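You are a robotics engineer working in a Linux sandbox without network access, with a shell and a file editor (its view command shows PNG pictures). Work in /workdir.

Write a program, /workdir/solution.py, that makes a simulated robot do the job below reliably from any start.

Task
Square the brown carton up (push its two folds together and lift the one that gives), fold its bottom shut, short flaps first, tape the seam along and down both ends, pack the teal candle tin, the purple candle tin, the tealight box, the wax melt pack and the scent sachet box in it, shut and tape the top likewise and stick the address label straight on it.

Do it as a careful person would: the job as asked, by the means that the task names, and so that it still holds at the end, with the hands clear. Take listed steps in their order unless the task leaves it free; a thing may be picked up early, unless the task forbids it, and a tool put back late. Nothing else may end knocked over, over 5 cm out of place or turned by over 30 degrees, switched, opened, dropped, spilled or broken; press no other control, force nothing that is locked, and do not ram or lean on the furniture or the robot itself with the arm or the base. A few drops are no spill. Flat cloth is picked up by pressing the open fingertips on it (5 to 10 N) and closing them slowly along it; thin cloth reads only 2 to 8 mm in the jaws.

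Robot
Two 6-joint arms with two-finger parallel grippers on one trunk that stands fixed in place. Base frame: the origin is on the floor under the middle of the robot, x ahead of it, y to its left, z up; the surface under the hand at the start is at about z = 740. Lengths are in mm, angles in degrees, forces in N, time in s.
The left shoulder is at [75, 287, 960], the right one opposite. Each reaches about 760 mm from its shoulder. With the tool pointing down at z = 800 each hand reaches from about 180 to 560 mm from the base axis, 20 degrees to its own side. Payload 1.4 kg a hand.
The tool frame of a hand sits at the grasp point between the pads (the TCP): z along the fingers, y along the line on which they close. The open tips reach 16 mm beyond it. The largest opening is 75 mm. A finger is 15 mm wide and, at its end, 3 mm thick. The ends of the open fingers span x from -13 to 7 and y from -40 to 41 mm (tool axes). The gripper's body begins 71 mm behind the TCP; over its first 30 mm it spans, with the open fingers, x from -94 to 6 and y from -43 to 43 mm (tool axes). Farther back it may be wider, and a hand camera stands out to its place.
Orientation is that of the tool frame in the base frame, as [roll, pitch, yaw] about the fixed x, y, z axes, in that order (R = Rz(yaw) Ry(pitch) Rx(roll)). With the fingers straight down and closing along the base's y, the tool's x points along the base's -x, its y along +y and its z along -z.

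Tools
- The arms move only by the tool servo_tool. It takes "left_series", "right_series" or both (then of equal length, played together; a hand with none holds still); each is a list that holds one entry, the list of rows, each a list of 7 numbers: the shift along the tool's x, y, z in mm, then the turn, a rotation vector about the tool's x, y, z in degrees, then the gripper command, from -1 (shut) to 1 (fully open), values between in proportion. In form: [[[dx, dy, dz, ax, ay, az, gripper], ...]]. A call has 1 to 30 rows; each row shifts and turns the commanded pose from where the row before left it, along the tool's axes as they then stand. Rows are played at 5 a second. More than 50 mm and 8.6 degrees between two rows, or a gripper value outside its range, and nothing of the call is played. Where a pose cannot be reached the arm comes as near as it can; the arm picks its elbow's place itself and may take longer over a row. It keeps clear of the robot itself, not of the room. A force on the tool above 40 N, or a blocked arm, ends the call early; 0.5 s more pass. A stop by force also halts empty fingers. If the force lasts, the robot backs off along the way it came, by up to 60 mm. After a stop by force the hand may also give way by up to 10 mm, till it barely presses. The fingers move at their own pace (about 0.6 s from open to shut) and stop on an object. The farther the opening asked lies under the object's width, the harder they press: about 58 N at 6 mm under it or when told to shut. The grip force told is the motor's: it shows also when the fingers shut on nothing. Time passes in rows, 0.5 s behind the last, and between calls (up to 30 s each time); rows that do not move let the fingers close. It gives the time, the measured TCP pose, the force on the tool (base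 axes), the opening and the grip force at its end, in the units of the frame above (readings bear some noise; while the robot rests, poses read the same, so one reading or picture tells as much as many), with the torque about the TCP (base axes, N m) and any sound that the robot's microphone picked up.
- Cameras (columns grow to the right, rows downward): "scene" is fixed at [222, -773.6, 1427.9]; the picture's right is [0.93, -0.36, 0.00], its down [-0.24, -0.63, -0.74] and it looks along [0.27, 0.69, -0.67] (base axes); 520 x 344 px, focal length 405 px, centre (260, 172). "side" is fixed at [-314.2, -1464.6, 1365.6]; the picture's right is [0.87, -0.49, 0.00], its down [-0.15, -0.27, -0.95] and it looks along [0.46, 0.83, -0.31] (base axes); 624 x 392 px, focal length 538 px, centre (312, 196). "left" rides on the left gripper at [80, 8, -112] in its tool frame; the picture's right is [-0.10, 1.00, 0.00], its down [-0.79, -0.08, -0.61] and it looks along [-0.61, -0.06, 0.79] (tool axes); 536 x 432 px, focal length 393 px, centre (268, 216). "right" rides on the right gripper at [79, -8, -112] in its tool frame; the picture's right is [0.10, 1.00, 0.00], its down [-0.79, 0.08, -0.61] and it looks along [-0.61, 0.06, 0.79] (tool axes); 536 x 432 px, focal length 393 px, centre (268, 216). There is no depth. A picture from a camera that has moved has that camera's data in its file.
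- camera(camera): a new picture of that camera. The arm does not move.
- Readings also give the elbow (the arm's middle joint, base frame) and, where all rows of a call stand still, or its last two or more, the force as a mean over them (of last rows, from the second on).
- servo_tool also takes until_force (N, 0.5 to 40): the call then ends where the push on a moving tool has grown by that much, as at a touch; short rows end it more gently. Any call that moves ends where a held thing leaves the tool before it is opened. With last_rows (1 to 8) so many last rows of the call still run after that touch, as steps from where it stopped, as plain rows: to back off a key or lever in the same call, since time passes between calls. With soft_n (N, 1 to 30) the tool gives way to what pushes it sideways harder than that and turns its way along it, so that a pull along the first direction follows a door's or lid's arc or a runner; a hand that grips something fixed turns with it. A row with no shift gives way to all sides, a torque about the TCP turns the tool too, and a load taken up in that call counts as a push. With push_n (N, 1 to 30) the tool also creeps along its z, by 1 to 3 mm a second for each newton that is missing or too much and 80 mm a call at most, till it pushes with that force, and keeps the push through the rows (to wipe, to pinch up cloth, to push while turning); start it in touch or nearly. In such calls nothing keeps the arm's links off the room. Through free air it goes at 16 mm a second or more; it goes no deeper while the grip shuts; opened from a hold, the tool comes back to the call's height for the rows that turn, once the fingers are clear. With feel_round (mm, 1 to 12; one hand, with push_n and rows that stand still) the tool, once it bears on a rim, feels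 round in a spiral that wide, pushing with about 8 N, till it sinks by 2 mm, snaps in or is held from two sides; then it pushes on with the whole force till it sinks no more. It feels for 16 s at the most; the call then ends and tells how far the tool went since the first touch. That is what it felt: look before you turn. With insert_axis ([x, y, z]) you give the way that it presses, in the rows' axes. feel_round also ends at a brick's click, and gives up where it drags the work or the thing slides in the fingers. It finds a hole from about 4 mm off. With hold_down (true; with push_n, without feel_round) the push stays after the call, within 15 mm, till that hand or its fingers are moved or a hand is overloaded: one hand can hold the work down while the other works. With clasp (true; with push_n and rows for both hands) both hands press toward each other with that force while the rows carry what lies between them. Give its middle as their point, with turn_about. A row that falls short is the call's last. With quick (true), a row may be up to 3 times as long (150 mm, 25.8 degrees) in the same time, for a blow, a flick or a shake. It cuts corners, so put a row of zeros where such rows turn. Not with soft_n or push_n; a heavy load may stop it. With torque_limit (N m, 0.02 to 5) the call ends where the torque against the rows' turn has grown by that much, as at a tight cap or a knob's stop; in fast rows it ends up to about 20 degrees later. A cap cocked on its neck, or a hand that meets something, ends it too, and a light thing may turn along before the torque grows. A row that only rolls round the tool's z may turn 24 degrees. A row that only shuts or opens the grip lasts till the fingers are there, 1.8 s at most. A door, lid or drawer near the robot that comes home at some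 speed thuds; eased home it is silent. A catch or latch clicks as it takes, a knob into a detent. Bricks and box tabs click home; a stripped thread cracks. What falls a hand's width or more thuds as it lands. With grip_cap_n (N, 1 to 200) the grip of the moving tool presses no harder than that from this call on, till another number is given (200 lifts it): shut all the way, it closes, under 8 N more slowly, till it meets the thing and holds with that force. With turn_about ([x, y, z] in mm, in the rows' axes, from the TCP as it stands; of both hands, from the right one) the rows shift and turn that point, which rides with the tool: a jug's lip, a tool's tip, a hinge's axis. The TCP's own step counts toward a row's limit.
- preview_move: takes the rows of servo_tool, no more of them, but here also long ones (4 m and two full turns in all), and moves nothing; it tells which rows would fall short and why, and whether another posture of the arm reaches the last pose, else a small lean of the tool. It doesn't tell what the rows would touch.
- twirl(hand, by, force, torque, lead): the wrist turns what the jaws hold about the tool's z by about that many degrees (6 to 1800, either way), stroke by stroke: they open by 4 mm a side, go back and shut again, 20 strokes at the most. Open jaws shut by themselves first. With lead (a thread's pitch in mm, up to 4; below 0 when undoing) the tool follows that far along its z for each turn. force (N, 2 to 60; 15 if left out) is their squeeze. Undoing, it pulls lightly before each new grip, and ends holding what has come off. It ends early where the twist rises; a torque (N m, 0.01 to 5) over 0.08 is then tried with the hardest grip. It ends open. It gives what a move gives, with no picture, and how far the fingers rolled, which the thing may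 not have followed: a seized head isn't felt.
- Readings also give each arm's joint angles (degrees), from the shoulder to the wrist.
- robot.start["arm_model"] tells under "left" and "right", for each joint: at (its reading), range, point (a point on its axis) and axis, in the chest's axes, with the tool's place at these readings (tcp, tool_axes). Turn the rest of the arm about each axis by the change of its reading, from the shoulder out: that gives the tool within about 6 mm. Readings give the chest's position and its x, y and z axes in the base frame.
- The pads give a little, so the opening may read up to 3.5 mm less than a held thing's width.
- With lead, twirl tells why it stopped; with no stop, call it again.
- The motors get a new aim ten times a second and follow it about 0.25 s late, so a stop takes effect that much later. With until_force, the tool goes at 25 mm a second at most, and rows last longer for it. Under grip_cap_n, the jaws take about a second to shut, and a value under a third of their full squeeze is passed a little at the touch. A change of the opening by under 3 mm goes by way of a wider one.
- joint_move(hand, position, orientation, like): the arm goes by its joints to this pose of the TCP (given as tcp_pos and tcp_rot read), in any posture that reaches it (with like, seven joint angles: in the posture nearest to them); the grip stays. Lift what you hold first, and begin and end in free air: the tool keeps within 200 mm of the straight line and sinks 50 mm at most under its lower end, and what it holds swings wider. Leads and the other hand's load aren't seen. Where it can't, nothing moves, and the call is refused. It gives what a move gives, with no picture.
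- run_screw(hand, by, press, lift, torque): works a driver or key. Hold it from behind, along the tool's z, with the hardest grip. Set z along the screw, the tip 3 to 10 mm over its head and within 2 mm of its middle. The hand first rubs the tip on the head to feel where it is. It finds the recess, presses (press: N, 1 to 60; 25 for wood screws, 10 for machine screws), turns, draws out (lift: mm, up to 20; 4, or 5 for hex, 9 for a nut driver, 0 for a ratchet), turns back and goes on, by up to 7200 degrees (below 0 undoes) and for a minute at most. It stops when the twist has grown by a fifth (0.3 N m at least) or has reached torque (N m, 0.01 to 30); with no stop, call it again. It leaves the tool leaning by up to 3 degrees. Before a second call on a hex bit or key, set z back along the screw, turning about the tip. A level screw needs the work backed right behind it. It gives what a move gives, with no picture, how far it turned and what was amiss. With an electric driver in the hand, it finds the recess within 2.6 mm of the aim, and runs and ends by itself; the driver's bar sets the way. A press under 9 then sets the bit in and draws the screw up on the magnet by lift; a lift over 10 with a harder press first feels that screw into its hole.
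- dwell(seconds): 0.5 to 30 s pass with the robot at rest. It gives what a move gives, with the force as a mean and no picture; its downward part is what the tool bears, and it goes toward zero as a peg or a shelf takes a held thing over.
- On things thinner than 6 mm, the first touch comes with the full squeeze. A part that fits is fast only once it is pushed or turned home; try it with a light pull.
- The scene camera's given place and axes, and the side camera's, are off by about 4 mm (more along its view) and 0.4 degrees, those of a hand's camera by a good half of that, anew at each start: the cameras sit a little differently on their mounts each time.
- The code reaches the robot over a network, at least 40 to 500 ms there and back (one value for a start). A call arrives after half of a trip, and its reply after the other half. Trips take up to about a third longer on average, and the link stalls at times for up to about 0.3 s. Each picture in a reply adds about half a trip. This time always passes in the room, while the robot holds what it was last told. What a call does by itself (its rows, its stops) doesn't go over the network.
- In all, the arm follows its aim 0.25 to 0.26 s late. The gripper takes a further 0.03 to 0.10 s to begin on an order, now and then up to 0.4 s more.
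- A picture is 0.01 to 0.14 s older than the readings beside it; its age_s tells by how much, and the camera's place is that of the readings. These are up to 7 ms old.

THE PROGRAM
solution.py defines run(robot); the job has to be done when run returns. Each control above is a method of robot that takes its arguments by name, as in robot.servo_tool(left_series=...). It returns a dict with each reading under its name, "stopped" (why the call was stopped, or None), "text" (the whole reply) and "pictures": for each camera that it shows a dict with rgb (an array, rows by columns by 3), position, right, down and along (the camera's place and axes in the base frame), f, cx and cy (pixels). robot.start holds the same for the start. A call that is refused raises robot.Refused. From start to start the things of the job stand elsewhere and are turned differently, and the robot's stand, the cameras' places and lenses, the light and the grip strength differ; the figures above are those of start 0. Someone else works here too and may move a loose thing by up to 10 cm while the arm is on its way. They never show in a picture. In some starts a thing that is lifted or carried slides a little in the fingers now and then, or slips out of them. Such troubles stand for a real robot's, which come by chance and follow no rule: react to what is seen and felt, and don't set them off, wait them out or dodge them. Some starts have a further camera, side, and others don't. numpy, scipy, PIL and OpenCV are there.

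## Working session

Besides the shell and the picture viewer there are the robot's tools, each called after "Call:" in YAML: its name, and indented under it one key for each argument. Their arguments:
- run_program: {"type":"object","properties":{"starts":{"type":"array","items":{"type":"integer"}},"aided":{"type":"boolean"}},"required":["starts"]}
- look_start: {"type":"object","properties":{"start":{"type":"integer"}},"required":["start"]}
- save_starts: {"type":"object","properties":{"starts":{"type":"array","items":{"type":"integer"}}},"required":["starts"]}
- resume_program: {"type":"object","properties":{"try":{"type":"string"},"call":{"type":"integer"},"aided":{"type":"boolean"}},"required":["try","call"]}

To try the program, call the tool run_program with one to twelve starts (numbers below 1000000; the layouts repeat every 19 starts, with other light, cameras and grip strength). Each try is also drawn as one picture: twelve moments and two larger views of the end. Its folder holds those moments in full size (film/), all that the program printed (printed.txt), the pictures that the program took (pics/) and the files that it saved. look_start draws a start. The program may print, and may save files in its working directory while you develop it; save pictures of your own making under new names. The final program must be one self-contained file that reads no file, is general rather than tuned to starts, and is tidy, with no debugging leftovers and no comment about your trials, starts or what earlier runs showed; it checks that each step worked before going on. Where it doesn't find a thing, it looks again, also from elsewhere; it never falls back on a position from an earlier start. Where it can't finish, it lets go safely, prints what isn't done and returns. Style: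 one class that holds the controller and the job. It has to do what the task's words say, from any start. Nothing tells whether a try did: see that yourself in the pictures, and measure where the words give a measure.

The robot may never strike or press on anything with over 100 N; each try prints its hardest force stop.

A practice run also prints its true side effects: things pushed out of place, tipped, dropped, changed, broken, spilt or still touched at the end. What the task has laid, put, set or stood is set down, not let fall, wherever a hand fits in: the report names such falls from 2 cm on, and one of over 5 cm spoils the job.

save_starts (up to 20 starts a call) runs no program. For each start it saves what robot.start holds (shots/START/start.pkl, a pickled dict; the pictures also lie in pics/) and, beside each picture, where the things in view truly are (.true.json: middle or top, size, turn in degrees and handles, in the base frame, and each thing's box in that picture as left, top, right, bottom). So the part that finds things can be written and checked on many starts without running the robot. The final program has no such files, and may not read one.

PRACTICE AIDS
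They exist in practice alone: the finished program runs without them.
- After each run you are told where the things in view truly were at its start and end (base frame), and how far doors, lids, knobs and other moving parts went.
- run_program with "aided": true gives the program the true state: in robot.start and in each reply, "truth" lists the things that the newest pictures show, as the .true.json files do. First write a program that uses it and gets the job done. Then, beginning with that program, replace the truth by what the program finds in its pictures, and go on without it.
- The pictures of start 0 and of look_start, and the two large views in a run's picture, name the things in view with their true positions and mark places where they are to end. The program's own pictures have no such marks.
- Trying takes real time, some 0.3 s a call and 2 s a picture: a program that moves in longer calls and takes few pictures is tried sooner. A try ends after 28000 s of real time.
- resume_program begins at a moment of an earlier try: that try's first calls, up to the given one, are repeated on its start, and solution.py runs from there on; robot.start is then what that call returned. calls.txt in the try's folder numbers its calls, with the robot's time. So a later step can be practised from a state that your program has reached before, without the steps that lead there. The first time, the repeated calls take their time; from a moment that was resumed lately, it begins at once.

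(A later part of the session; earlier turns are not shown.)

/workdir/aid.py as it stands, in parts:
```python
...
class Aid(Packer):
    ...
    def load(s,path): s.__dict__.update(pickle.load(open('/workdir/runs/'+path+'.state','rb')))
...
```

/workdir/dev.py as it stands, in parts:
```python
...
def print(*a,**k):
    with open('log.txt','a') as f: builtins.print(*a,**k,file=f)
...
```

```bash
cd /workdir; cat src/b_motion.py
```

```text
def gun_rotation(trail, lean):
    """The gun nose down, its nose leaning by this much toward the heading that it leaves the tape at."""
    return rz(trail) @ rx(90) @ rz(np.asarray(lean, float) - 90)


class Packer:
    """The controller and the job."""

    def __init__(self, robot):
        self.robot = robot
        self.state = robot.start
        self.error = {'left': np.zeros(12), 'right': np.zeros(12), 'scene': np.zeros(6)}
        self.command = {hand: self.reading(hand) for hand in HANDS}
        self.aim = dict(self.command)
        self.sag = {hand: np.zeros(3) for hand in HANDS}
        self.weight = dict.fromkeys(HANDS)
        self.grip = {hand: OPEN if self.width(hand) > OPEN - 5 else 0.0 for hand in HANDS}
        self.held = dict.fromkeys(HANDS)
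        self.holding = set()
        self.taken = None
        self.gun_home = None
        self.label = None
        self.seat = 5.3
        self.form = None
        self.grey = {}
        self.places = {}
        self.shapes = dict(SHAPES)
        self.random = np.random.default_rng(1)
        self.blocks = {'table': [block((500, 0, TABLE - 50), np.eye(3), (700, 1200, 50))],
                       'robot': [block(centre, np.eye(3), half) for centre, half in BODY]}

    # Readings

    def reading(self, hand):
        rot = Rotation.from_euler('xyz', self.state[hand + '_tcp_rot'], degrees=True).as_matrix()
        return vec(*self.state[hand + '_tcp_pos']), rot

    def pose(self, hand):
        return true_pose(hand, self.reading(hand), self.error[hand])

    def lag(self, hand):
        return tip_of(self.aim[hand]) - self.tip(hand)

    def tip(self, hand):
        return tip_of(self.pose(hand))

    def width(self, hand):
        return self.state[hand + '_grip_width']

    def joints(self, hand):
        return inverse(hand, self.pose(hand))

    def told(self, hand, joints):
        """What an arm's joints read in a posture; the robot keeps to its limits by these."""
        error = self.error[hand]
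        return inverse(hand, corrected(forward(hand, joints)[0], -error[6:])) - error[:6]

    def slack(self, hand, joints):
        """How far the nearest joint is from its end, or the hand's camera from its own upper arm."""
        (pos, rot), (shoulder, elbow, *_) = forward(hand, np.nan_to_num(joints))
        gaps = [np.linalg.norm(pos + rot @ CAMERA - shoulder - share * (elbow - shoulder), axis=-1)
                for share in (0, 0.25, 0.5)]
        return np.minimum(slack(self.told(hand, joints)), (np.min(gaps, 0) - 70) / 3)

    def shortfalls(self):
        """For each hand that could not go all the way, the row that ended the call and the mm and degrees it lacked."""
        found = {}
        for key, text in self.state.items():
            if 'hand out of reach' in key:
                row, *gaps = re.search(r'(\d+)(?:.*short by ([\d.]+) mm and ([\d.]+))?', text).groups(999)
                found[key.split()[0]] = int(row), np.array(gaps, float)
        return found

    def force(self, hand):
        return vec(*self.state.get(hand + '_mean force', self.state[hand + '_wrist_force']))

    def effort(self, hand):
        """The push of the fingertips, told from how far they stay behind their aim.

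        Along an axis on which the arm hardly gives, that tells more of friction than of force.
        """
        lever = levers(hand, self.joints(hand), self.tip(hand))
        gives, axes = np.linalg.eigh(1000 * lever.T @ (lever / STIFFNESS[:, None]))
        return axes @ (self.lag(hand) @ axes / np.maximum(gives, 0.55))

    # Motion

    def order(self, hand, aim):
        """What to tell a soft arm so that it comes to rest at its aim."""
        if self.weight[hand] is not None:
            aim = loaded(hand, aim, (aim[0] + aim[1] @ self.weight[hand], GUN_WEIGHT * UP))
        return read_pose(hand, (aim[0] + self.sag[hand], aim[1]), self.error[hand])

    def play(self, paths, step=40.0, rest=0, **options):
        """Moves the hands together through their lists of aims. Returns why they stopped short, or None."""
        dense = {hand: [self.command[hand]] for hand in paths}
        for goals in zip(*paths.values()):
            goals = [self.order(hand, goal) for hand, goal in zip(paths, goals)]
            gaps = np.array([apart(dense[hand][-1], goal) for hand, goal in zip(paths, goals)])
            count = max(1, int(np.ceil((gaps / (step, min(8.0, step / 3))).max())))
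            for hand, goal in zip(paths, goals):
                start = dense[hand][-1]
                dense[hand] += [blend(start, goal, (k + 1) / count) for k in range(count)]
        self.aim.update({hand: path[-1] for hand, path in paths.items()})
        rows = {}
        for hand, poses in dense.items():
            poses += poses[-1:] * rest
            rows[hand] = [[*(a[1].T @ (b[0] - a[0])).tolist(),
                           *Rotation.from_matrix(a[1].T @ b[1]).as_rotvec(degrees=True).tolist(),
                           float(2 * self.grip[hand] / OPEN - 1)] for a, b in zip(poses, poses[1:])]
        count = len(next(iter(rows.values())))
        for first in range(0, count, 30):
            self.state = self.robot.servo_tool(
                **{hand + '_series': [rows[hand][first:first + 30]] for hand in rows}, **options)
            short = self.shortfalls()
            played = min([30, count - first] + [row for row, _ in short.values()])
            self.command.update({hand: dense[hand][first + played] for hand in paths})
            for hand, (_, gaps) in short.items():
                target, reading = self.command[hand], self.reading(hand)
                shares = np.minimum(gaps / np.maximum(apart(target, reading), 0.1), 1)
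                self.command[hand] = blend(target, reading, shares[0])[0], blend(target, reading, shares[1])[1]
            if self.state['stopped']:
                self.command = {hand: self.reading(hand) for hand in HANDS}
            if self.state['stopped'] or short:
                self.aim.update({hand: self.pose(hand) for hand in (HANDS if self.state['stopped'] else paths)})
            if any(self.held[hand] is not None and self.width(hand) < 5 for hand in paths):
                raise Slipped
            if self.state['stopped'] or short:
                return self.state['stopped'] or 'out of reach'
        return None

    def move(self, hand, *poses, **options):
        return self.play({hand: poses}, **options)

    def shift(self, hand, offset, **options):
        return self.move(hand, shifted(self.aim[hand], offset), **options)

    def follow(self, paths, limit, press=0, beside=None):
        """Leads fingertips along poses against what resists them, with up to this force.

        With press, they bear down with that force instead of keeping their height. beside has aims for another hand.
        Returns their efforts at the poses that they got to.
        """
        ways = vec(1, 1, not press)
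        efforts = []
        for k, goals in enumerate(zip(*paths.values())):
            for _ in range(3):
                aims = {hand: [pushing(hand, goal, capped(ways * self.effort(hand), limit) - press * UP)]
                        for hand, goal in zip(paths, goals)}
                stopped = self.play({**aims, **{hand: [path[k]] for hand, path in (beside or {}).items()}}, step=10)
                behind = max(np.linalg.norm(ways * (tip_of(goal) - self.tip(hand))) for hand, goal in zip(paths, goals))
                if stopped or behind < 5:
                    break
            if stopped or behind > 25:
                break
            efforts.append([np.linalg.norm(self.effort(hand)) for hand in paths])
        return efforts

    def descend(self, hand, pose, height):
        """Lowers open fingers round a thing, with a halt at this height to feel whether they have come down on it."""
        for goal in (shifted(pose, height * UP), pose):
            if self.move(hand, goal, step=15) or self.lag(hand)[2] < -7:
                self.log('landed', self.lag(hand))
                raise Slipped

    def feel(self, steps, count, give):
        """Moves hands by their steps until their fingertips stay behind by give. Returns where they met something."""
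        lags = {hand: [] for hand in steps}
        met = {}
        for _ in range(count):
            moving = [hand for hand in steps if hand not in met]
            stopped = self.play({hand: [shifted(self.aim[hand], steps[hand])] for hand in moving})
            for hand in moving:
                way = steps[hand] / np.linalg.norm(steps[hand])
                lags[hand].append(self.lag(hand) @ way)
                behind = lags[hand][-1] - min(lags[hand])
                if stopped or behind > give:
                    met[hand] = self.tip(hand) - 0.45 * behind * way
                    self.sag[hand] += np.clip(min(lags[hand]), -3, 3) * way
                elif behind < 1.5:
                    self.sag[hand] += 0.7 * (self.lag(hand) - lags[hand][-1] * way)
            if len(met) == len(steps):
                return met
        return None

    def wait(self, seconds):
        self.state = self.robot.dwell(seconds=seconds)

    def set_grip(self, hand, width, **options):
        self.grip[hand] = width
        self.move(hand, self.aim[hand], **options)

    def free(self, hand):
        """Takes the push off a hand and lifts it off what it touches."""
        pose = self.pose(hand)
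        if apart(self.aim[hand], pose)[0] > 8 or self.room(hand, self.joints(hand)) < 10:
            self.move(hand, pose, shifted(pose, 80 * UP), step=15)

    def obstacles(self, *ignored):
        return [item for name, items in self.blocks.items() if name not in (*ignored, 'robot') for item in items]

    def hull(self, hand, joints, width=None):
        return hull(hand, joints, self.grip[hand] if width is None else width, self.held[hand])

    def gaps(self, postures, width=None):
        """How much nearer the arms may come to the body, and to each other. An arm with no posture stays as it is."""
        hulls = {hand: self.hull(hand, self.told(hand, postures[hand]), width) for hand in postures}
        body = np.min([clearance(*balls, self.blocks['robot']) for balls in hulls.values()], 0)
        arms = spacing(*[hulls.get(hand) or self.hull(hand, self.told(hand, self.joints(hand))) for hand in HANDS])
        return np.nan_to_num(body) - BODY_GAP, np.nan_to_num(arms) - ARM_GAP

    def room(self, hand, joints):
        """For each posture, how far the arm stays from things, from the other arm and from its joints' ends."""
        return np.fmin.reduce([clearance(*self.hull(hand, joints), self.obstacles()), 4 * self.slack(hand, joints),
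                               *self.gaps({hand: joints})])

    def route(self, hand, start, goal):
        """Joint postures that lead from start to goal clear of everything."""
        def line(first, second):
            count = int(np.abs((second - first) * LEVER).sum() / 15) + 2
            return first + (second - first) * np.linspace(0, 1, count)[:, None]

        def free(first, second):
            path = line(first, second)
            needed = np.minimum.reduce([np.full(len(path), float(wanted))] + [
                have - 2 + slope * np.abs((path - end) * LEVER).sum(-1) for end, have in ends])
            return (self.room(hand, path) >= needed).all()

        ends = [(end, self.room(hand, end)) for end in (start, goal)]
        for wanted, slope in ((30, 0.15), (15, 0.15), (6, 0.15), (6, 0.05), (0, 0.015)):
            if free(start, goal):
                return line(start, goal)
            trees = [[[start]], [[goal]]]
            for attempt in range(250):
                grown, other = trees[attempt % 2], trees[1 - attempt % 2]
                branch = grown[self.random.integers(len(grown))]
                pos, rot = forward(hand, branch[-1])[0]
                node = inverse(hand, (pos + self.random.normal((0, 0, 50), 50), rot))
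                if slack(node) < 3 or attempt % 3 == 2:
                    node = branch[-1] + self.random.normal(0, (15, 12, 12, 25, 25, 30))
                if not free(branch[-1], node):
                    continue
                grown.append(branch + [node])
                for twig in sorted(other, key=lambda twig: np.abs((twig[-1] - node) * LEVER).sum())[:2]:
                    if free(node, twig[-1]):
                        nodes = (branch + [node] + twig[::-1])[::1 if attempt % 2 == 0 else -1]
                        path = []
                        while len(nodes) > 1:
                            far = next(k for k in range(len(nodes) - 1, 0, -1)
                                       if k == 1 or free(nodes[0], nodes[k]))
                            path.append(line(nodes[0], nodes[far]))
                            nodes = nodes[far:]
                        return np.vstack(path)
        raise Failed(f'the {hand} hand finds no free way')

    def travel(self, hand, goal, step=40.0):
        """Takes a hand through free air to a pose."""
        target = inverse(hand, goal)
        if self.slack(hand, target) < 0:
            raise Failed(f'the {hand} hand cannot reach where it has to go')
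        for _ in range(3):
            start = inverse(hand, self.aim[hand])
            path = self.route(hand, start if slack(start) > 0 else self.joints(hand), target)
            poses = [self.aim[hand]]
            dense = list(zip(*forward(hand, path)[0]))
            for pose, following in zip(dense, dense[1:]):
                distance, angle = apart(poses[-1], following)
                if distance > step or angle > min(8.0, step / 3):
                    poses.append(pose)
            if not self.move(hand, *poses[1:], goal, step=step):
                self.sag[hand] = capped(self.sag[hand] + self.lag(hand), 10)
                return
        raise Failed(f'the {hand} hand was stopped on its way')

    def rate(self, paths, solid, touched, width):
        """Marks for alternative paths, given for each hand as poses [alternative, moment].

        A mark of 1 means room enough; below 0 something is in the way. There are marks for the joints' ends,
        for the blocks and for the other arm. The fingers' ends may meet the touched blocks.
        """
        joints = {hand: inverse(hand, path) for hand, path in paths.items()}
        marks = [np.fmax(self.slack(hand, joints[hand]) / 12, -2 - stretch(hand, paths[hand]) / 200).min(-1)
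                 for hand in paths]
        reach = np.min(marks, 0)
        able = reach > -1.5
        joints = {hand: angles[able] for hand, angles in joints.items()}
        rooms = [np.minimum(clearance(centres, radii, solid) / 15,
                            clearance(centres[..., -BEHIND:, :], radii[-BEHIND:], touched) / 10)
                 for centres, radii in (self.hull(hand, angles, width) for hand, angles in joints.items())]
        rooms += [gap / 15 for gap in self.gaps(joints, width)[:len(self.holding | set(paths))]]
        for room in rooms:
            marks.append(reach.copy())
            marks[-1][able] = room.min(-1)
        return np.minimum(marks, 1)

    def plan(self, make, ranges, solid, touched=(), width=None):
        """Searches for the numbers with which make gives the paths that have the most room.

        Each range is (lowest, liked, highest). Returns the numbers and their lowest mark.
        """
        low, liked, high = np.array(ranges, float).T
        best = None
        for _ in range(3):
            numbers = np.vstack([liked, self.random.triangular(low, liked, high, (400, len(low)))])
            elite, scores = np.zeros((0, len(low))), np.zeros((0, 2))
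            for attempt in range(20):
                marks = self.rate(make(*numbers.T[..., None]), solid, touched, width)
                cost = (((numbers - liked) / (high - low)) ** 2).sum(-1) * (1 if attempt < 4 else 0.4)
                scores = np.vstack([scores, np.stack([marks.min(0) + 0.3 * marks.sum(0) - cost, marks.min(0)], -1)])
                order = np.argsort(-scores[:, 0])[:24]
                elite, scores = np.vstack([elite, numbers])[order], scores[order]
                if attempt >= 3 and scores[0, 1] > 0.9:
                    break
                first, second, third = elite[self.random.integers(len(elite), size=(3, 90))]
                numbers = first + 0.7 * (second - third) + self.random.normal(0, 0.02, first.shape) * (high - low)
                numbers = np.clip(numbers, low, high)
            if best is None or scores[0, 1] > best[1]:
                best = elite[0], scores[0, 1]
            if best[1] > 0.45 or len(low) < 5:
                break
        return best

    def gather(self, poses, width=0.0):
        """Takes one hand or both through free air to their poses."""
        if width is not None:
            self.grip.update(dict.fromkeys(poses, width))
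        for hand in set(HANDS) - set(poses) - self.holding:
            self.park(hand)
        for hand in sorted(poses, key=lambda hand: -self.room(hand, inverse(hand, poses[hand]))):
            self.travel(hand, poses[hand])

    def settle(self, hand, goal, **options):
        """Moves a hand to a pose in free air and makes up for what it stays short of it."""
        self.move(hand, goal, **options)
        for _ in range(2):
            if np.linalg.norm(self.lag(hand)) > 1.5:
                self.sag[hand] = capped(self.sag[hand] + self.lag(hand), 12)
                self.move(hand, goal)
```

```bash
cd /workdir; grep -n "landed\|spot tape gun\| gun " runs/114_start102/log.txt | cut -c1-130 | head -50; for r in 96 98 99 100 105 107 104; do echo == $r; grep "landed" runs/114_start$r/log.txt | cut -c1-70 | head -30 | tr '\n' ';' ; done
```

```text
52:230 spot tape gun (549 -615 27) moved (-0 0 -0) 1.00 0.59 err (-6 2 1)
53:236 gun 21.8 R(499 -657 758)(-0 0 1) C(377 -167 866)y-49t90
54:246 spot tape gun (421 -597 33) moved (7 3 -1) 1.00 0.60 err (-2 6 1)
67:273 spot tape gun (418 -600 33) moved (-3 -3 -0) 0.99 0.59 err (-5 3 1)
68:279 gun 21.8 L(403 -87 918)(1 -1 16) R(394 -635 753)(1 -1 2) C(379 -170 866)y-54t90 fbf=90 kbf=90 kw=93 lbf=97 lw=87 rbf=96
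239:621 landed [0. 0. 0.] L(666 141 772)(-4 0 -1) C(486 -78 792)y-53t90 c(-33 40 26)y81t0 c(21 48 25)y48t7 fbf=90 lbf=90 t(1 -26 2
344:899 spot tape gun (419 -597 33) moved (1 3 0) 1.00 0.57 err (-4 4 0)
345:903 landed [ 3.8  6.  -9.4] L(427 -150 844)(0 -0 15) R(393 -638 780)(-1 2 1) C(526 -171 792)y-69t90 c(-34 39 26)y80t1 c(20 48 
354:912 spot tape gun (417 -600 34) moved (-2 -3 1) 0.98 1.02 err (-6 1 1)
373:960 spot tape gun (418 -598 33) moved (1 2 -1) 1.00 0.59 err (-5 3 0)
374:964 landed [  3.6   6.4 -10.4] L(426 -151 844)(-0 -1 15) R(392 -639 781)(1 -0 -0) C(525 -173 792)y-69t90 c(-35 39 26)y80t1 c(2
383:973 spot tape gun (417 -600 34) moved (-1 -2 1) 0.98 1.01 err (-6 1 1)
402:1020 spot tape gun (418 -598 33) moved (1 2 -1) 1.00 0.59 err (-5 3 0)
403:1024 landed [  2.2   8.1 -10.3] L(426 -154 845)(2 -2 14) R(393 -641 781)(-1 -0 1) C(524 -174 792)y-68t90 c(-35 39 26)y80t1 c(1
412:1033 spot tape gun (418 -599 34) moved (-0 -1 1) 0.98 1.02 err (-5 2 1)
425:1063 spot tape gun (418 -598 33) moved (0 1 -1) 1.00 0.58 err (-5 3 0)
426:1067 landed [  1.9   6.3 -10.1] L(423 -151 844)(0 0 18) R(394 -639 781)(-2 3 1) C(523 -173 792)y-68t90 c(-35 38 26)y80t1 c(18 
435:1076 spot tape gun (417 -600 34) moved (-0 -2 1) 0.97 0.98 err (-6 1 1)
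450:1114 spot tape gun (418 -598 33) moved (0 1 -1) 1.00 0.63 err (-5 3 0)
451:1118 landed [ 2.   5.9 -7.3] L(423 -151 844)(0 -0 14) R(394 -639 778)(0 0 1) C(524 -171 792)y-67t90 c(-36 39 26)y81t1 c(18 49 
460:1127 spot tape gun (418 -599 34) moved (0 -1 1) 0.97 0.97 err (-5 2 1)
485:1156 spot tape gun (418 -598 33) moved (0 1 -1) 1.00 0.62 err (-5 3 0)
486:1160 landed [ 3.9  5.7 -9.4] L(423 -156 844)(1 0 16) R(392 -639 780)(1 -0 2) C(522 -172 792)y-68t90 c(-36 38 26)y81t1 c(17 48 
== 96
459 landed [ 3.7  3.2 -9.1] R(420 -659 762)(-4 -0 7) C(332 -225 866)y-;== 98
== 99
== 100
== 105
== 107
== 104
```

```bash
cd /workdir; grep -n -A8 "^GUN" src/*.py | cut -c1-170 | head -60; grep -n "GUN:" -A5 src/a_sight.py | cut -c1-170; ls runs/114_start102/ | head; ls runs/114_start102/pics | awk -F_ '$1>=895 && $1<=906' | head; ls runs/114_start102 | grep "v\(89\|90\)"; python3 - <<'E'
import json,glob
for f in sorted(glob.glob('/workdir/shots/7/*.true.json'))[:1]:
    d=json.load(open(f))
    for t in (d if isinstance(d,list) else d.get('things',d)):
        if 'gun' in json.dumps(t): print(json.dumps(t)[:1500])
E
```

```text
src/a_head.py:62:GUN_GRIP = np.array([-42.0, -17, 0])
src/a_head.py:63:GUN_CENTRE = np.array([15.0, -5, 0])
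src/a_head.py:64:GUN_HEIGHT = 29.0                                        # of its axes, when it lies on the table
src/a_head.py:65:GUN_WEIGHT = 3.5
src/a_head.py:66:GUN_BALLS = np.array([[*spot, z, 22.0] for z in (-8, 8) for spot in
src/a_head.py-67-                      ((73, 8), (54, 41), (16, 41), (-3, 8), (16, -25), (54, -25), (100, -25), (138, -45))]
src/a_head.py-68-                     + [[x, -17, 0, 18] for x in (-45, -75, -105, -140)])
src/a_head.py-69-# The way of its roller once the tape holds the flaps: along the seam, over the creases, and the gun's lean
src/a_head.py-70-TAPING = np.array([(50, 14, 12), (0, 14, 35), (-45, 14, 58), (-85, 14, 68), (-125, 0, 68), (-120, -75, 68),
src/a_head.py-71-                   (-120, -75, 30)])
src/a_head.py-72-
src/a_head.py-73-LABEL_HEIGHT = 75.0                                      # over the table, on its feeder
src/a_head.py-74-
273:          GUN: ('red', [drum(37, 50, 52, (35, 8)), prism(131, 21, 12, 41, (-91, -18))]),
274-          LABEL: ('white', [prism(102, 62, 74, 75)])}
275-# The goods, when they lie on another side
276-TIPPED = {**dict.fromkeys((TEAL, PURPLE), [[drum(26, -19, 19)[np.arange(48) % 6 < 2] @ rx(90) + 26 * UP]]),
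277-          TEALIGHTS: [[prism(82, 36, 0, 42)], [prism(42, 36, 0, 82)]], WAX: [[prism(90, 24, 0, 46)]],
278-          SACHET: [[prism(60, 22, 0, 40)], [prism(40, 22, 0, 60)]]}
--
280:BULK = {GUN: [prism(116, 116, 0, 58, (35, 8)), prism(131, 24, 0, 42, (-91, -18)), prism(110, 70, 0, 54, (112, -32))],
281-        LABEL: [prism(122, 120, 0, 75, (35, 0)), prism(100, 60, 72, 77)]}
282-LOOKOUTS = [('left', (330, 300)), ('left', (560, 300)), ('left', (700, 120)), ('right', (640, -80)),
283-            ('right', (330, -30)), ('right', (560, -620)), ('right', (350, -620)), ('right', (450, -300))]
284-# The goods' slots: along and across the carton, over the table, and the hand's yaw and roll there.
285-# They leave room for the right short flap to swing down, so the flat goods lie on the others.
calls.txt
carry@35.state
carry@407.state
carry@456.state
carry@507.state
carry@57.state
carry@610.state
carry@631.state
carry@653.state
carry@704.state
906_scene.json
906_scene.png
v892_scene.jpg
v899_right.jpg
```

```bash
cd /workdir; cat src/d_goods.py
```

```text
    # The goods

    def free_spot(self, hand, name, near):
        """The point nearest to another at which a hand can put a thing down outside the carton's zone, or None."""
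        radius = self.radius(name)
        spots = points(*np.meshgrid(np.arange(self.front + radius + 5, self.behind, 10),
                                    np.arange(-600, self.left_edge - radius - 5, 10)), TABLE + 15).reshape(-1, 3)
        reach = np.linalg.norm(spots[:, :2] - (60, 300 * SIDE[hand]), axis=1)
        room = clearance(spots[:, None], radius, self.obstacles(name, 'table'))
        able = (reach > 230) & (reach < 570) & (room > 8) & (self.zone.query(spots[:, :2])[0] > radius + 10)
        cost = np.linalg.norm(spots[:, :2] - near, axis=1) + 6 * np.maximum(30 - room, 0) + 3 * np.maximum(reach - 480, 0)
        return spots[able][cost[able].argmin(), :2] if able.any() else None

    def radius(self, name):
        return np.linalg.norm(self.shapes[name][1][0][:, :2], axis=1).max()

    def nearer(self, name):
        return 'left' if self.places[name][1] > 0 else 'right'

    def reach(self, name):
        """How far a thing lies from the nearer shoulder."""
        return np.hypot(self.places[name][0] - 60, abs(self.places[name][1]) - 300)

    def size(self, name):
        return np.ptp(self.shapes[name][1][0], axis=0)

    def gripping(self, name, base, rot, pitch, offset):
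        """The pose of a hand that holds one of the goods, which stands on this point and is turned like this."""
        tips = base + np.asarray(offset)[..., None] * rot[..., 0] + max(self.size(name)[2] - 24, 8) * rot[..., 2]
        return at_tip(tips, rot @ tool(0, pitch))

    def outline(self, name, *grip):
        """Balls at the corners of a held thing, in tool axes."""
        pos, rot = self.gripping(name, 0, np.eye(3), *grip)
        corners = self.shapes[name][1][0]
        corners = corners[::1 if len(corners) == 8 else 3]
        return np.column_stack([(corners - pos) @ rot, np.full(len(corners), 3)])

    def carrying(self, hand, name, goal=(), grip=None):
        """The maker of the paths, and its ranges, for taking one of the goods and putting it down at a goal.

        The goal has x, y and, if that matters, a yaw. The grip, if given, is a pitch and an offset.
        """
        length, width, _ = self.size(name)
        planned = self.places[name], goal

        def make(pitch, offset, *yaws):
            poses = []
            for place, first, yaw in zip((self.places[name], goal), planned, yaws):
                if length > width + 1 and len(place) > 2:
                    yaw = yaw - wrap(yaw - first[2], 180) + wrap(place[2] - first[2], 180)
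                pos, rot = self.gripping(name, points(*place[:2], TABLE + vec(70, 0)), rz(yaw), pitch, offset)
                back = 55 * np.tan(np.radians(pitch)) * vec(not poses, 0)
                poses.append((pos - back[..., None] * rz(yaw)[..., 0], np.broadcast_to(rot, pos.shape + (3,))))
            return {hand: tuple(np.concatenate(parts, 1) for parts in zip(*poses))}

        play = max((length - width) / 2, 0.1)
        ranges = [(value - 0.1, value, value + 0.1) for value in grip] if grip else [(-45, 5, 52), (-play, 0, play)]
        towards = [heading(vec(*place[:2]) - (60, 300 * SIDE[hand])) for place in (self.places[name], goal) if len(place)]
        return make, ranges + [(toward - 150, toward, toward + 150) for toward in towards]

    def ease(self, hand, name, *purpose):
        """The mark for carrying one of the goods."""
        return self.plan(*self.carrying(hand, name, *purpose), self.obstacles('table', name),
                         self.blocks['table'], min(self.size(name)[1] + 24, OPEN))[1]

    def take(self, hand, name, *purpose):
        """Takes one of the goods and lifts it. Returns the path that was planned for carrying it."""
        _, width, height = self.size(name)
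        make, ranges = self.carrying(hand, name, *purpose)
        numbers = self.approach(name, make, ranges, lambda: self.obstacles('table', name),
                                lambda: self.blocks['table'], min(width + 24, OPEN), [hand])
        path = spelled(make, numbers)[hand]
        self.settle(hand, shifted(path[1], 50 * UP))
        self.descend(hand, path[1], min(height - 19, 13))
        self.set_grip(hand, 0, rest=4, grip_cap_n=30)
        self.log('took', name, self.width(hand))
        if abs(self.width(hand) - width) > 7:
            raise Slipped
        self.held[hand] = self.outline(name, *numbers[:2])
        del self.blocks[name]
        self.taken = name, path[1]
        self.move(hand, shifted(path[1], 70 * UP), step=25)
        return path

    def put(self, hand, name, pose):
        """Lowers one of the goods till it stands, and opens the fingers a little."""
        if not self.move(hand, shifted(pose, 9 * UP), step=15) and self.lag(hand)[2] > -8:
            self.feel({hand: -3 * UP}, 20, 1.5)
        self.log('put', name, self.lag(hand))
        self.held[hand] = None
        self.set_grip(hand, self.size(name)[1] + 9)

    def lose(self, hand, name):
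        """Takes note that one of the goods is not, or no longer, in a hand, and lifts the hand off it."""
        if self.held[hand] is not None:
            self.note(name, vec(*self.tip(hand)[:2], self.places[name][2]))
        self.held[hand] = None
        self.set_grip(hand, min(max(self.size(name)[1], self.width(hand)) + 14, OPEN))
        if self.tip(hand)[2] < TABLE + 60:
            self.shift(hand, 70 * UP, step=25)

    def retrace(self, hand, name):
        """Finds one of the goods again. One that has fallen may lie on another of its sides."""
        if not self.spot(name, [self.look(hand)], 0.8):
            target = vec(*self.places[name][:2], TABLE)
            views = [self.peek(hand, target, 350, stance) for stance in ((0, 35, 0), (50, 10, 20))]
            self.park(hand)
            self.settle_shape(name, views + [self.look('scene')])
            if not self.spot(name, views):
                self.seek(name)

    def settle_shape(self, name, views):
        """Takes note of the side on which views show one of the goods to lie."""
        colour, parts = SHAPES[name]
        finds = []
        for bias, parts in zip((0.12, 0, 0), [parts] + TIPPED[name]):
            for _, place in consensus(views, colour, parts, self.behind)[:1]:
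                place = fit(views, colour, lambda place: placed(parts, place), place, (18, 8, 4))
                finds.append((match(views, colour, placed(parts, place))[0] + bias, parts, place))
        self.log('sides', [(round(find[0], 2), np.ptp(find[1][0], axis=0).round()) for find in finds])
        if finds:
            _, parts, place = max(finds, key=lambda find: find[0])
            self.shapes[name] = colour, parts
            self.note(name, place)

    def carry(self, hand, name, goal):
        """Takes one of the goods to a goal on the table."""
        try:
            _, grasp, _, down = self.take(hand, name, goal)
            self.settle_over(hand, down, 50)
            self.put(hand, name, down)
            self.note(name, vec(*goal[:2], self.places[name][2] + heading(down[1][:, 1]) - heading(grasp[1][:, 1])))
        except Slipped:
            pass
        self.lose(hand, name)
        self.retrace(hand, name)

    def settle_over(self, hand, pose, height):
        """Takes a hand through free air to exactly this high over a pose."""
        self.travel(hand, (pose[0] + height * UP, pose[1]), step=30)
        self.settle(hand, (pose[0] + height * UP, pose[1]))

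    def set_aside(self, name, near):
        """Takes one of the goods to a free spot near a point, with the hand that has more room for it."""
        choices = []
        for hand in HANDS:
            goal = self.free_spot(hand, name, near)
            if goal is not None:
                choices.append((min(self.ease(hand, name, goal), 0.5) - np.linalg.norm(goal - near) / 1000, hand, goal))
        if not choices:
            raise Failed(f'there is no free spot for the {name}')
        _, hand, goal = max(choices, key=lambda choice: choice[0])
        self.carry(hand, name, goal)
        self.park(hand)

    def clear_zone(self):
        """Takes the goods out of the zone in which the carton is made up."""
        for _ in range(10):
            gaps = {name: self.zone.query(self.places[name][:2])[0] - self.radius(name) for name in GOODS}
            name = min(gaps, key=gaps.get)
            if gaps[name] > 2:
                return
            self.set_aside(name, self.places[name][:2])
        raise Failed('the table could not be cleared for the carton')

    def stage(self, name, grip):
        """Puts one of the goods where the right hand can take it in the grip that packs."""
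        def make(x, y, yaw):
            return {'right': self.gripping(name, points(x, y, TABLE + vec(70, 0)), rz(yaw), *grip)}

        nearest = max(self.front + 45, 250)
        self.held['right'] = self.outline(name, *grip)
        goal, _ = self.plan(make, [(nearest, nearest + 10, 470), (-40, 50, 170), (-70, 140, 175)],
                            self.obstacles('table', name), self.blocks['table'], OPEN)
        self.held['right'] = None
        mark, _, hand = max((min(self.ease(hand, name, goal), 0.5), hand == self.nearer(name), hand) for hand in HANDS)
        if mark < 0 and self.reach(name) > 500:
            hand = self.nearer(name)
            self.draw_in(hand, name)
        else:
            self.carry(hand, name, goal)
        if hand == 'left':
            self.park(hand)

    def stowing(self, name):
        """The right hand's way down into the carton with one of the goods.

        The hand fits in only near the middle of the carton's length. It leans so that it keeps off walls and flaps.
        """
        along, across, height, yaw, roll = SLOTS[name]
        lifts = vec(200 - height, 150 - height, 90, 55, 25, 0)
        shares = np.interp(lifts, (55, lifts[0]), (0, 1))
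        along, across, roll = vec(along, across, roll)[:, None] + np.outer(SWERVES.get(name, (0, 0, 0)), lifts > 0)
        rots = rz(self.places[CARTON][2]) @ rx(roll + shares * (12 - roll)) @ rz(yaw)
        bases = within(self.places[CARTON], along, across + shares * (18 - across),
                       height + lifts + self.size(name)[1] / 2 * sin(abs(roll)))
        return list(zip(*self.gripping(name, bases, rots, *GRIPS[name])))

    def centre_opening(self):
        """Corrects the open carton's place by those upper edges of its flaps that the right camera sees."""
        view = self.look('right')
        brown, offs = coloured(view, 'brown'), np.arange(-23, 24)
        shifts = []
        for half, other, order in ((HALF_LONG, HALF_WIDE, 1), (HALF_WIDE, HALF_LONG, -1)):
            edge = np.linspace(10 - other, other - 10, 33)[:, None]
            found = []
            for side in (-1, 1):
                inside = sample(view, brown, self.on_carton(*(side * half + offs, edge)[::order], FLAP - 2))
                steps = ndimage.uniform_filter1d(side * np.nan_to_num(inside[:, :-6] - inside[:, 6:]).sum(0), 5)
                if steps.max() > 7.5:
                    found.append(offs[3 + steps.argmax()])
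            self.log('rims', found)
            shifts.append(np.mean(found or 0))
        self.note(CARTON, vec(*self.on_carton(*shifts, 0)[:2], self.places[CARTON][2]))

    def stow(self, name):
        """Takes one of the goods and sets it down in its slot in the carton. It is let go only if it gets there."""
        self.take('right', name, (), GRIPS[name])
        if not self.spot(CARTON, [self.look('scene')]):
            self.seek(CARTON)
        self.settle_over('right', self.stowing(name)[0], 10)
        for force in (14, 18, 24):
            self.centre_opening()
            path = self.stowing(name)
            self.settle('right', path[0])
            try:
                self.move('right', *path[1:5], step=20, until_force=force)
                self.log('low', self.lag('right'))
                if self.pose('right')[0][2] < path[-1][0][2] + (34 if force < 20 else 45):
                    self.put('right', name, path[-1])
            except Slipped:
                self.held['right'] = None
            height = min(self.pose('right')[0][2], path[0][0][2])
            self.move('right', *[pose for pose in path[::-1] if pose[0][2] > height - 15], step=20)
            if self.held['right'] is None:
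                return
        raise Failed(f'the {name} does not go into the carton')

    def packed(self, name):
        """Tells whether one of the goods shows in the carton, from where the right hand is or from above."""
        spots = self.on_carton(*np.meshgrid(np.arange(-100, 101, 4), np.arange(-72, 73, 4)), 30 - self.top)
        for look in (lambda: self.look('right'), lambda: self.peek('right', self.on_carton(0, 0, -70), 380, (30, -20, 0))):
            view = look()
            shown = 16 * np.nansum(sample(view, coloured(view, self.shapes[name][0]), spots))
            self.log('shown', name, shown)
            if shown > (500 if 'tin' in name else 850):
                return True
        return False

    def pack(self, name):
        """Gets one of the goods into the carton, by way of a better spot if the hand cannot take it where it is."""
        for _ in range(8):
            if self.ease('right', name, (), GRIPS[name]) < 0.5:
                self.stage(name, GRIPS[name])
                continue
            self.taken = None
            try:
                self.stow(name)
            except Slipped:
                self.lose('right', name)
            if self.taken and self.packed(name):
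                self.blocks.pop(name, None)
                return
            self.retrace('right', name)
        raise Failed(f'the {name} could not be packed')
```

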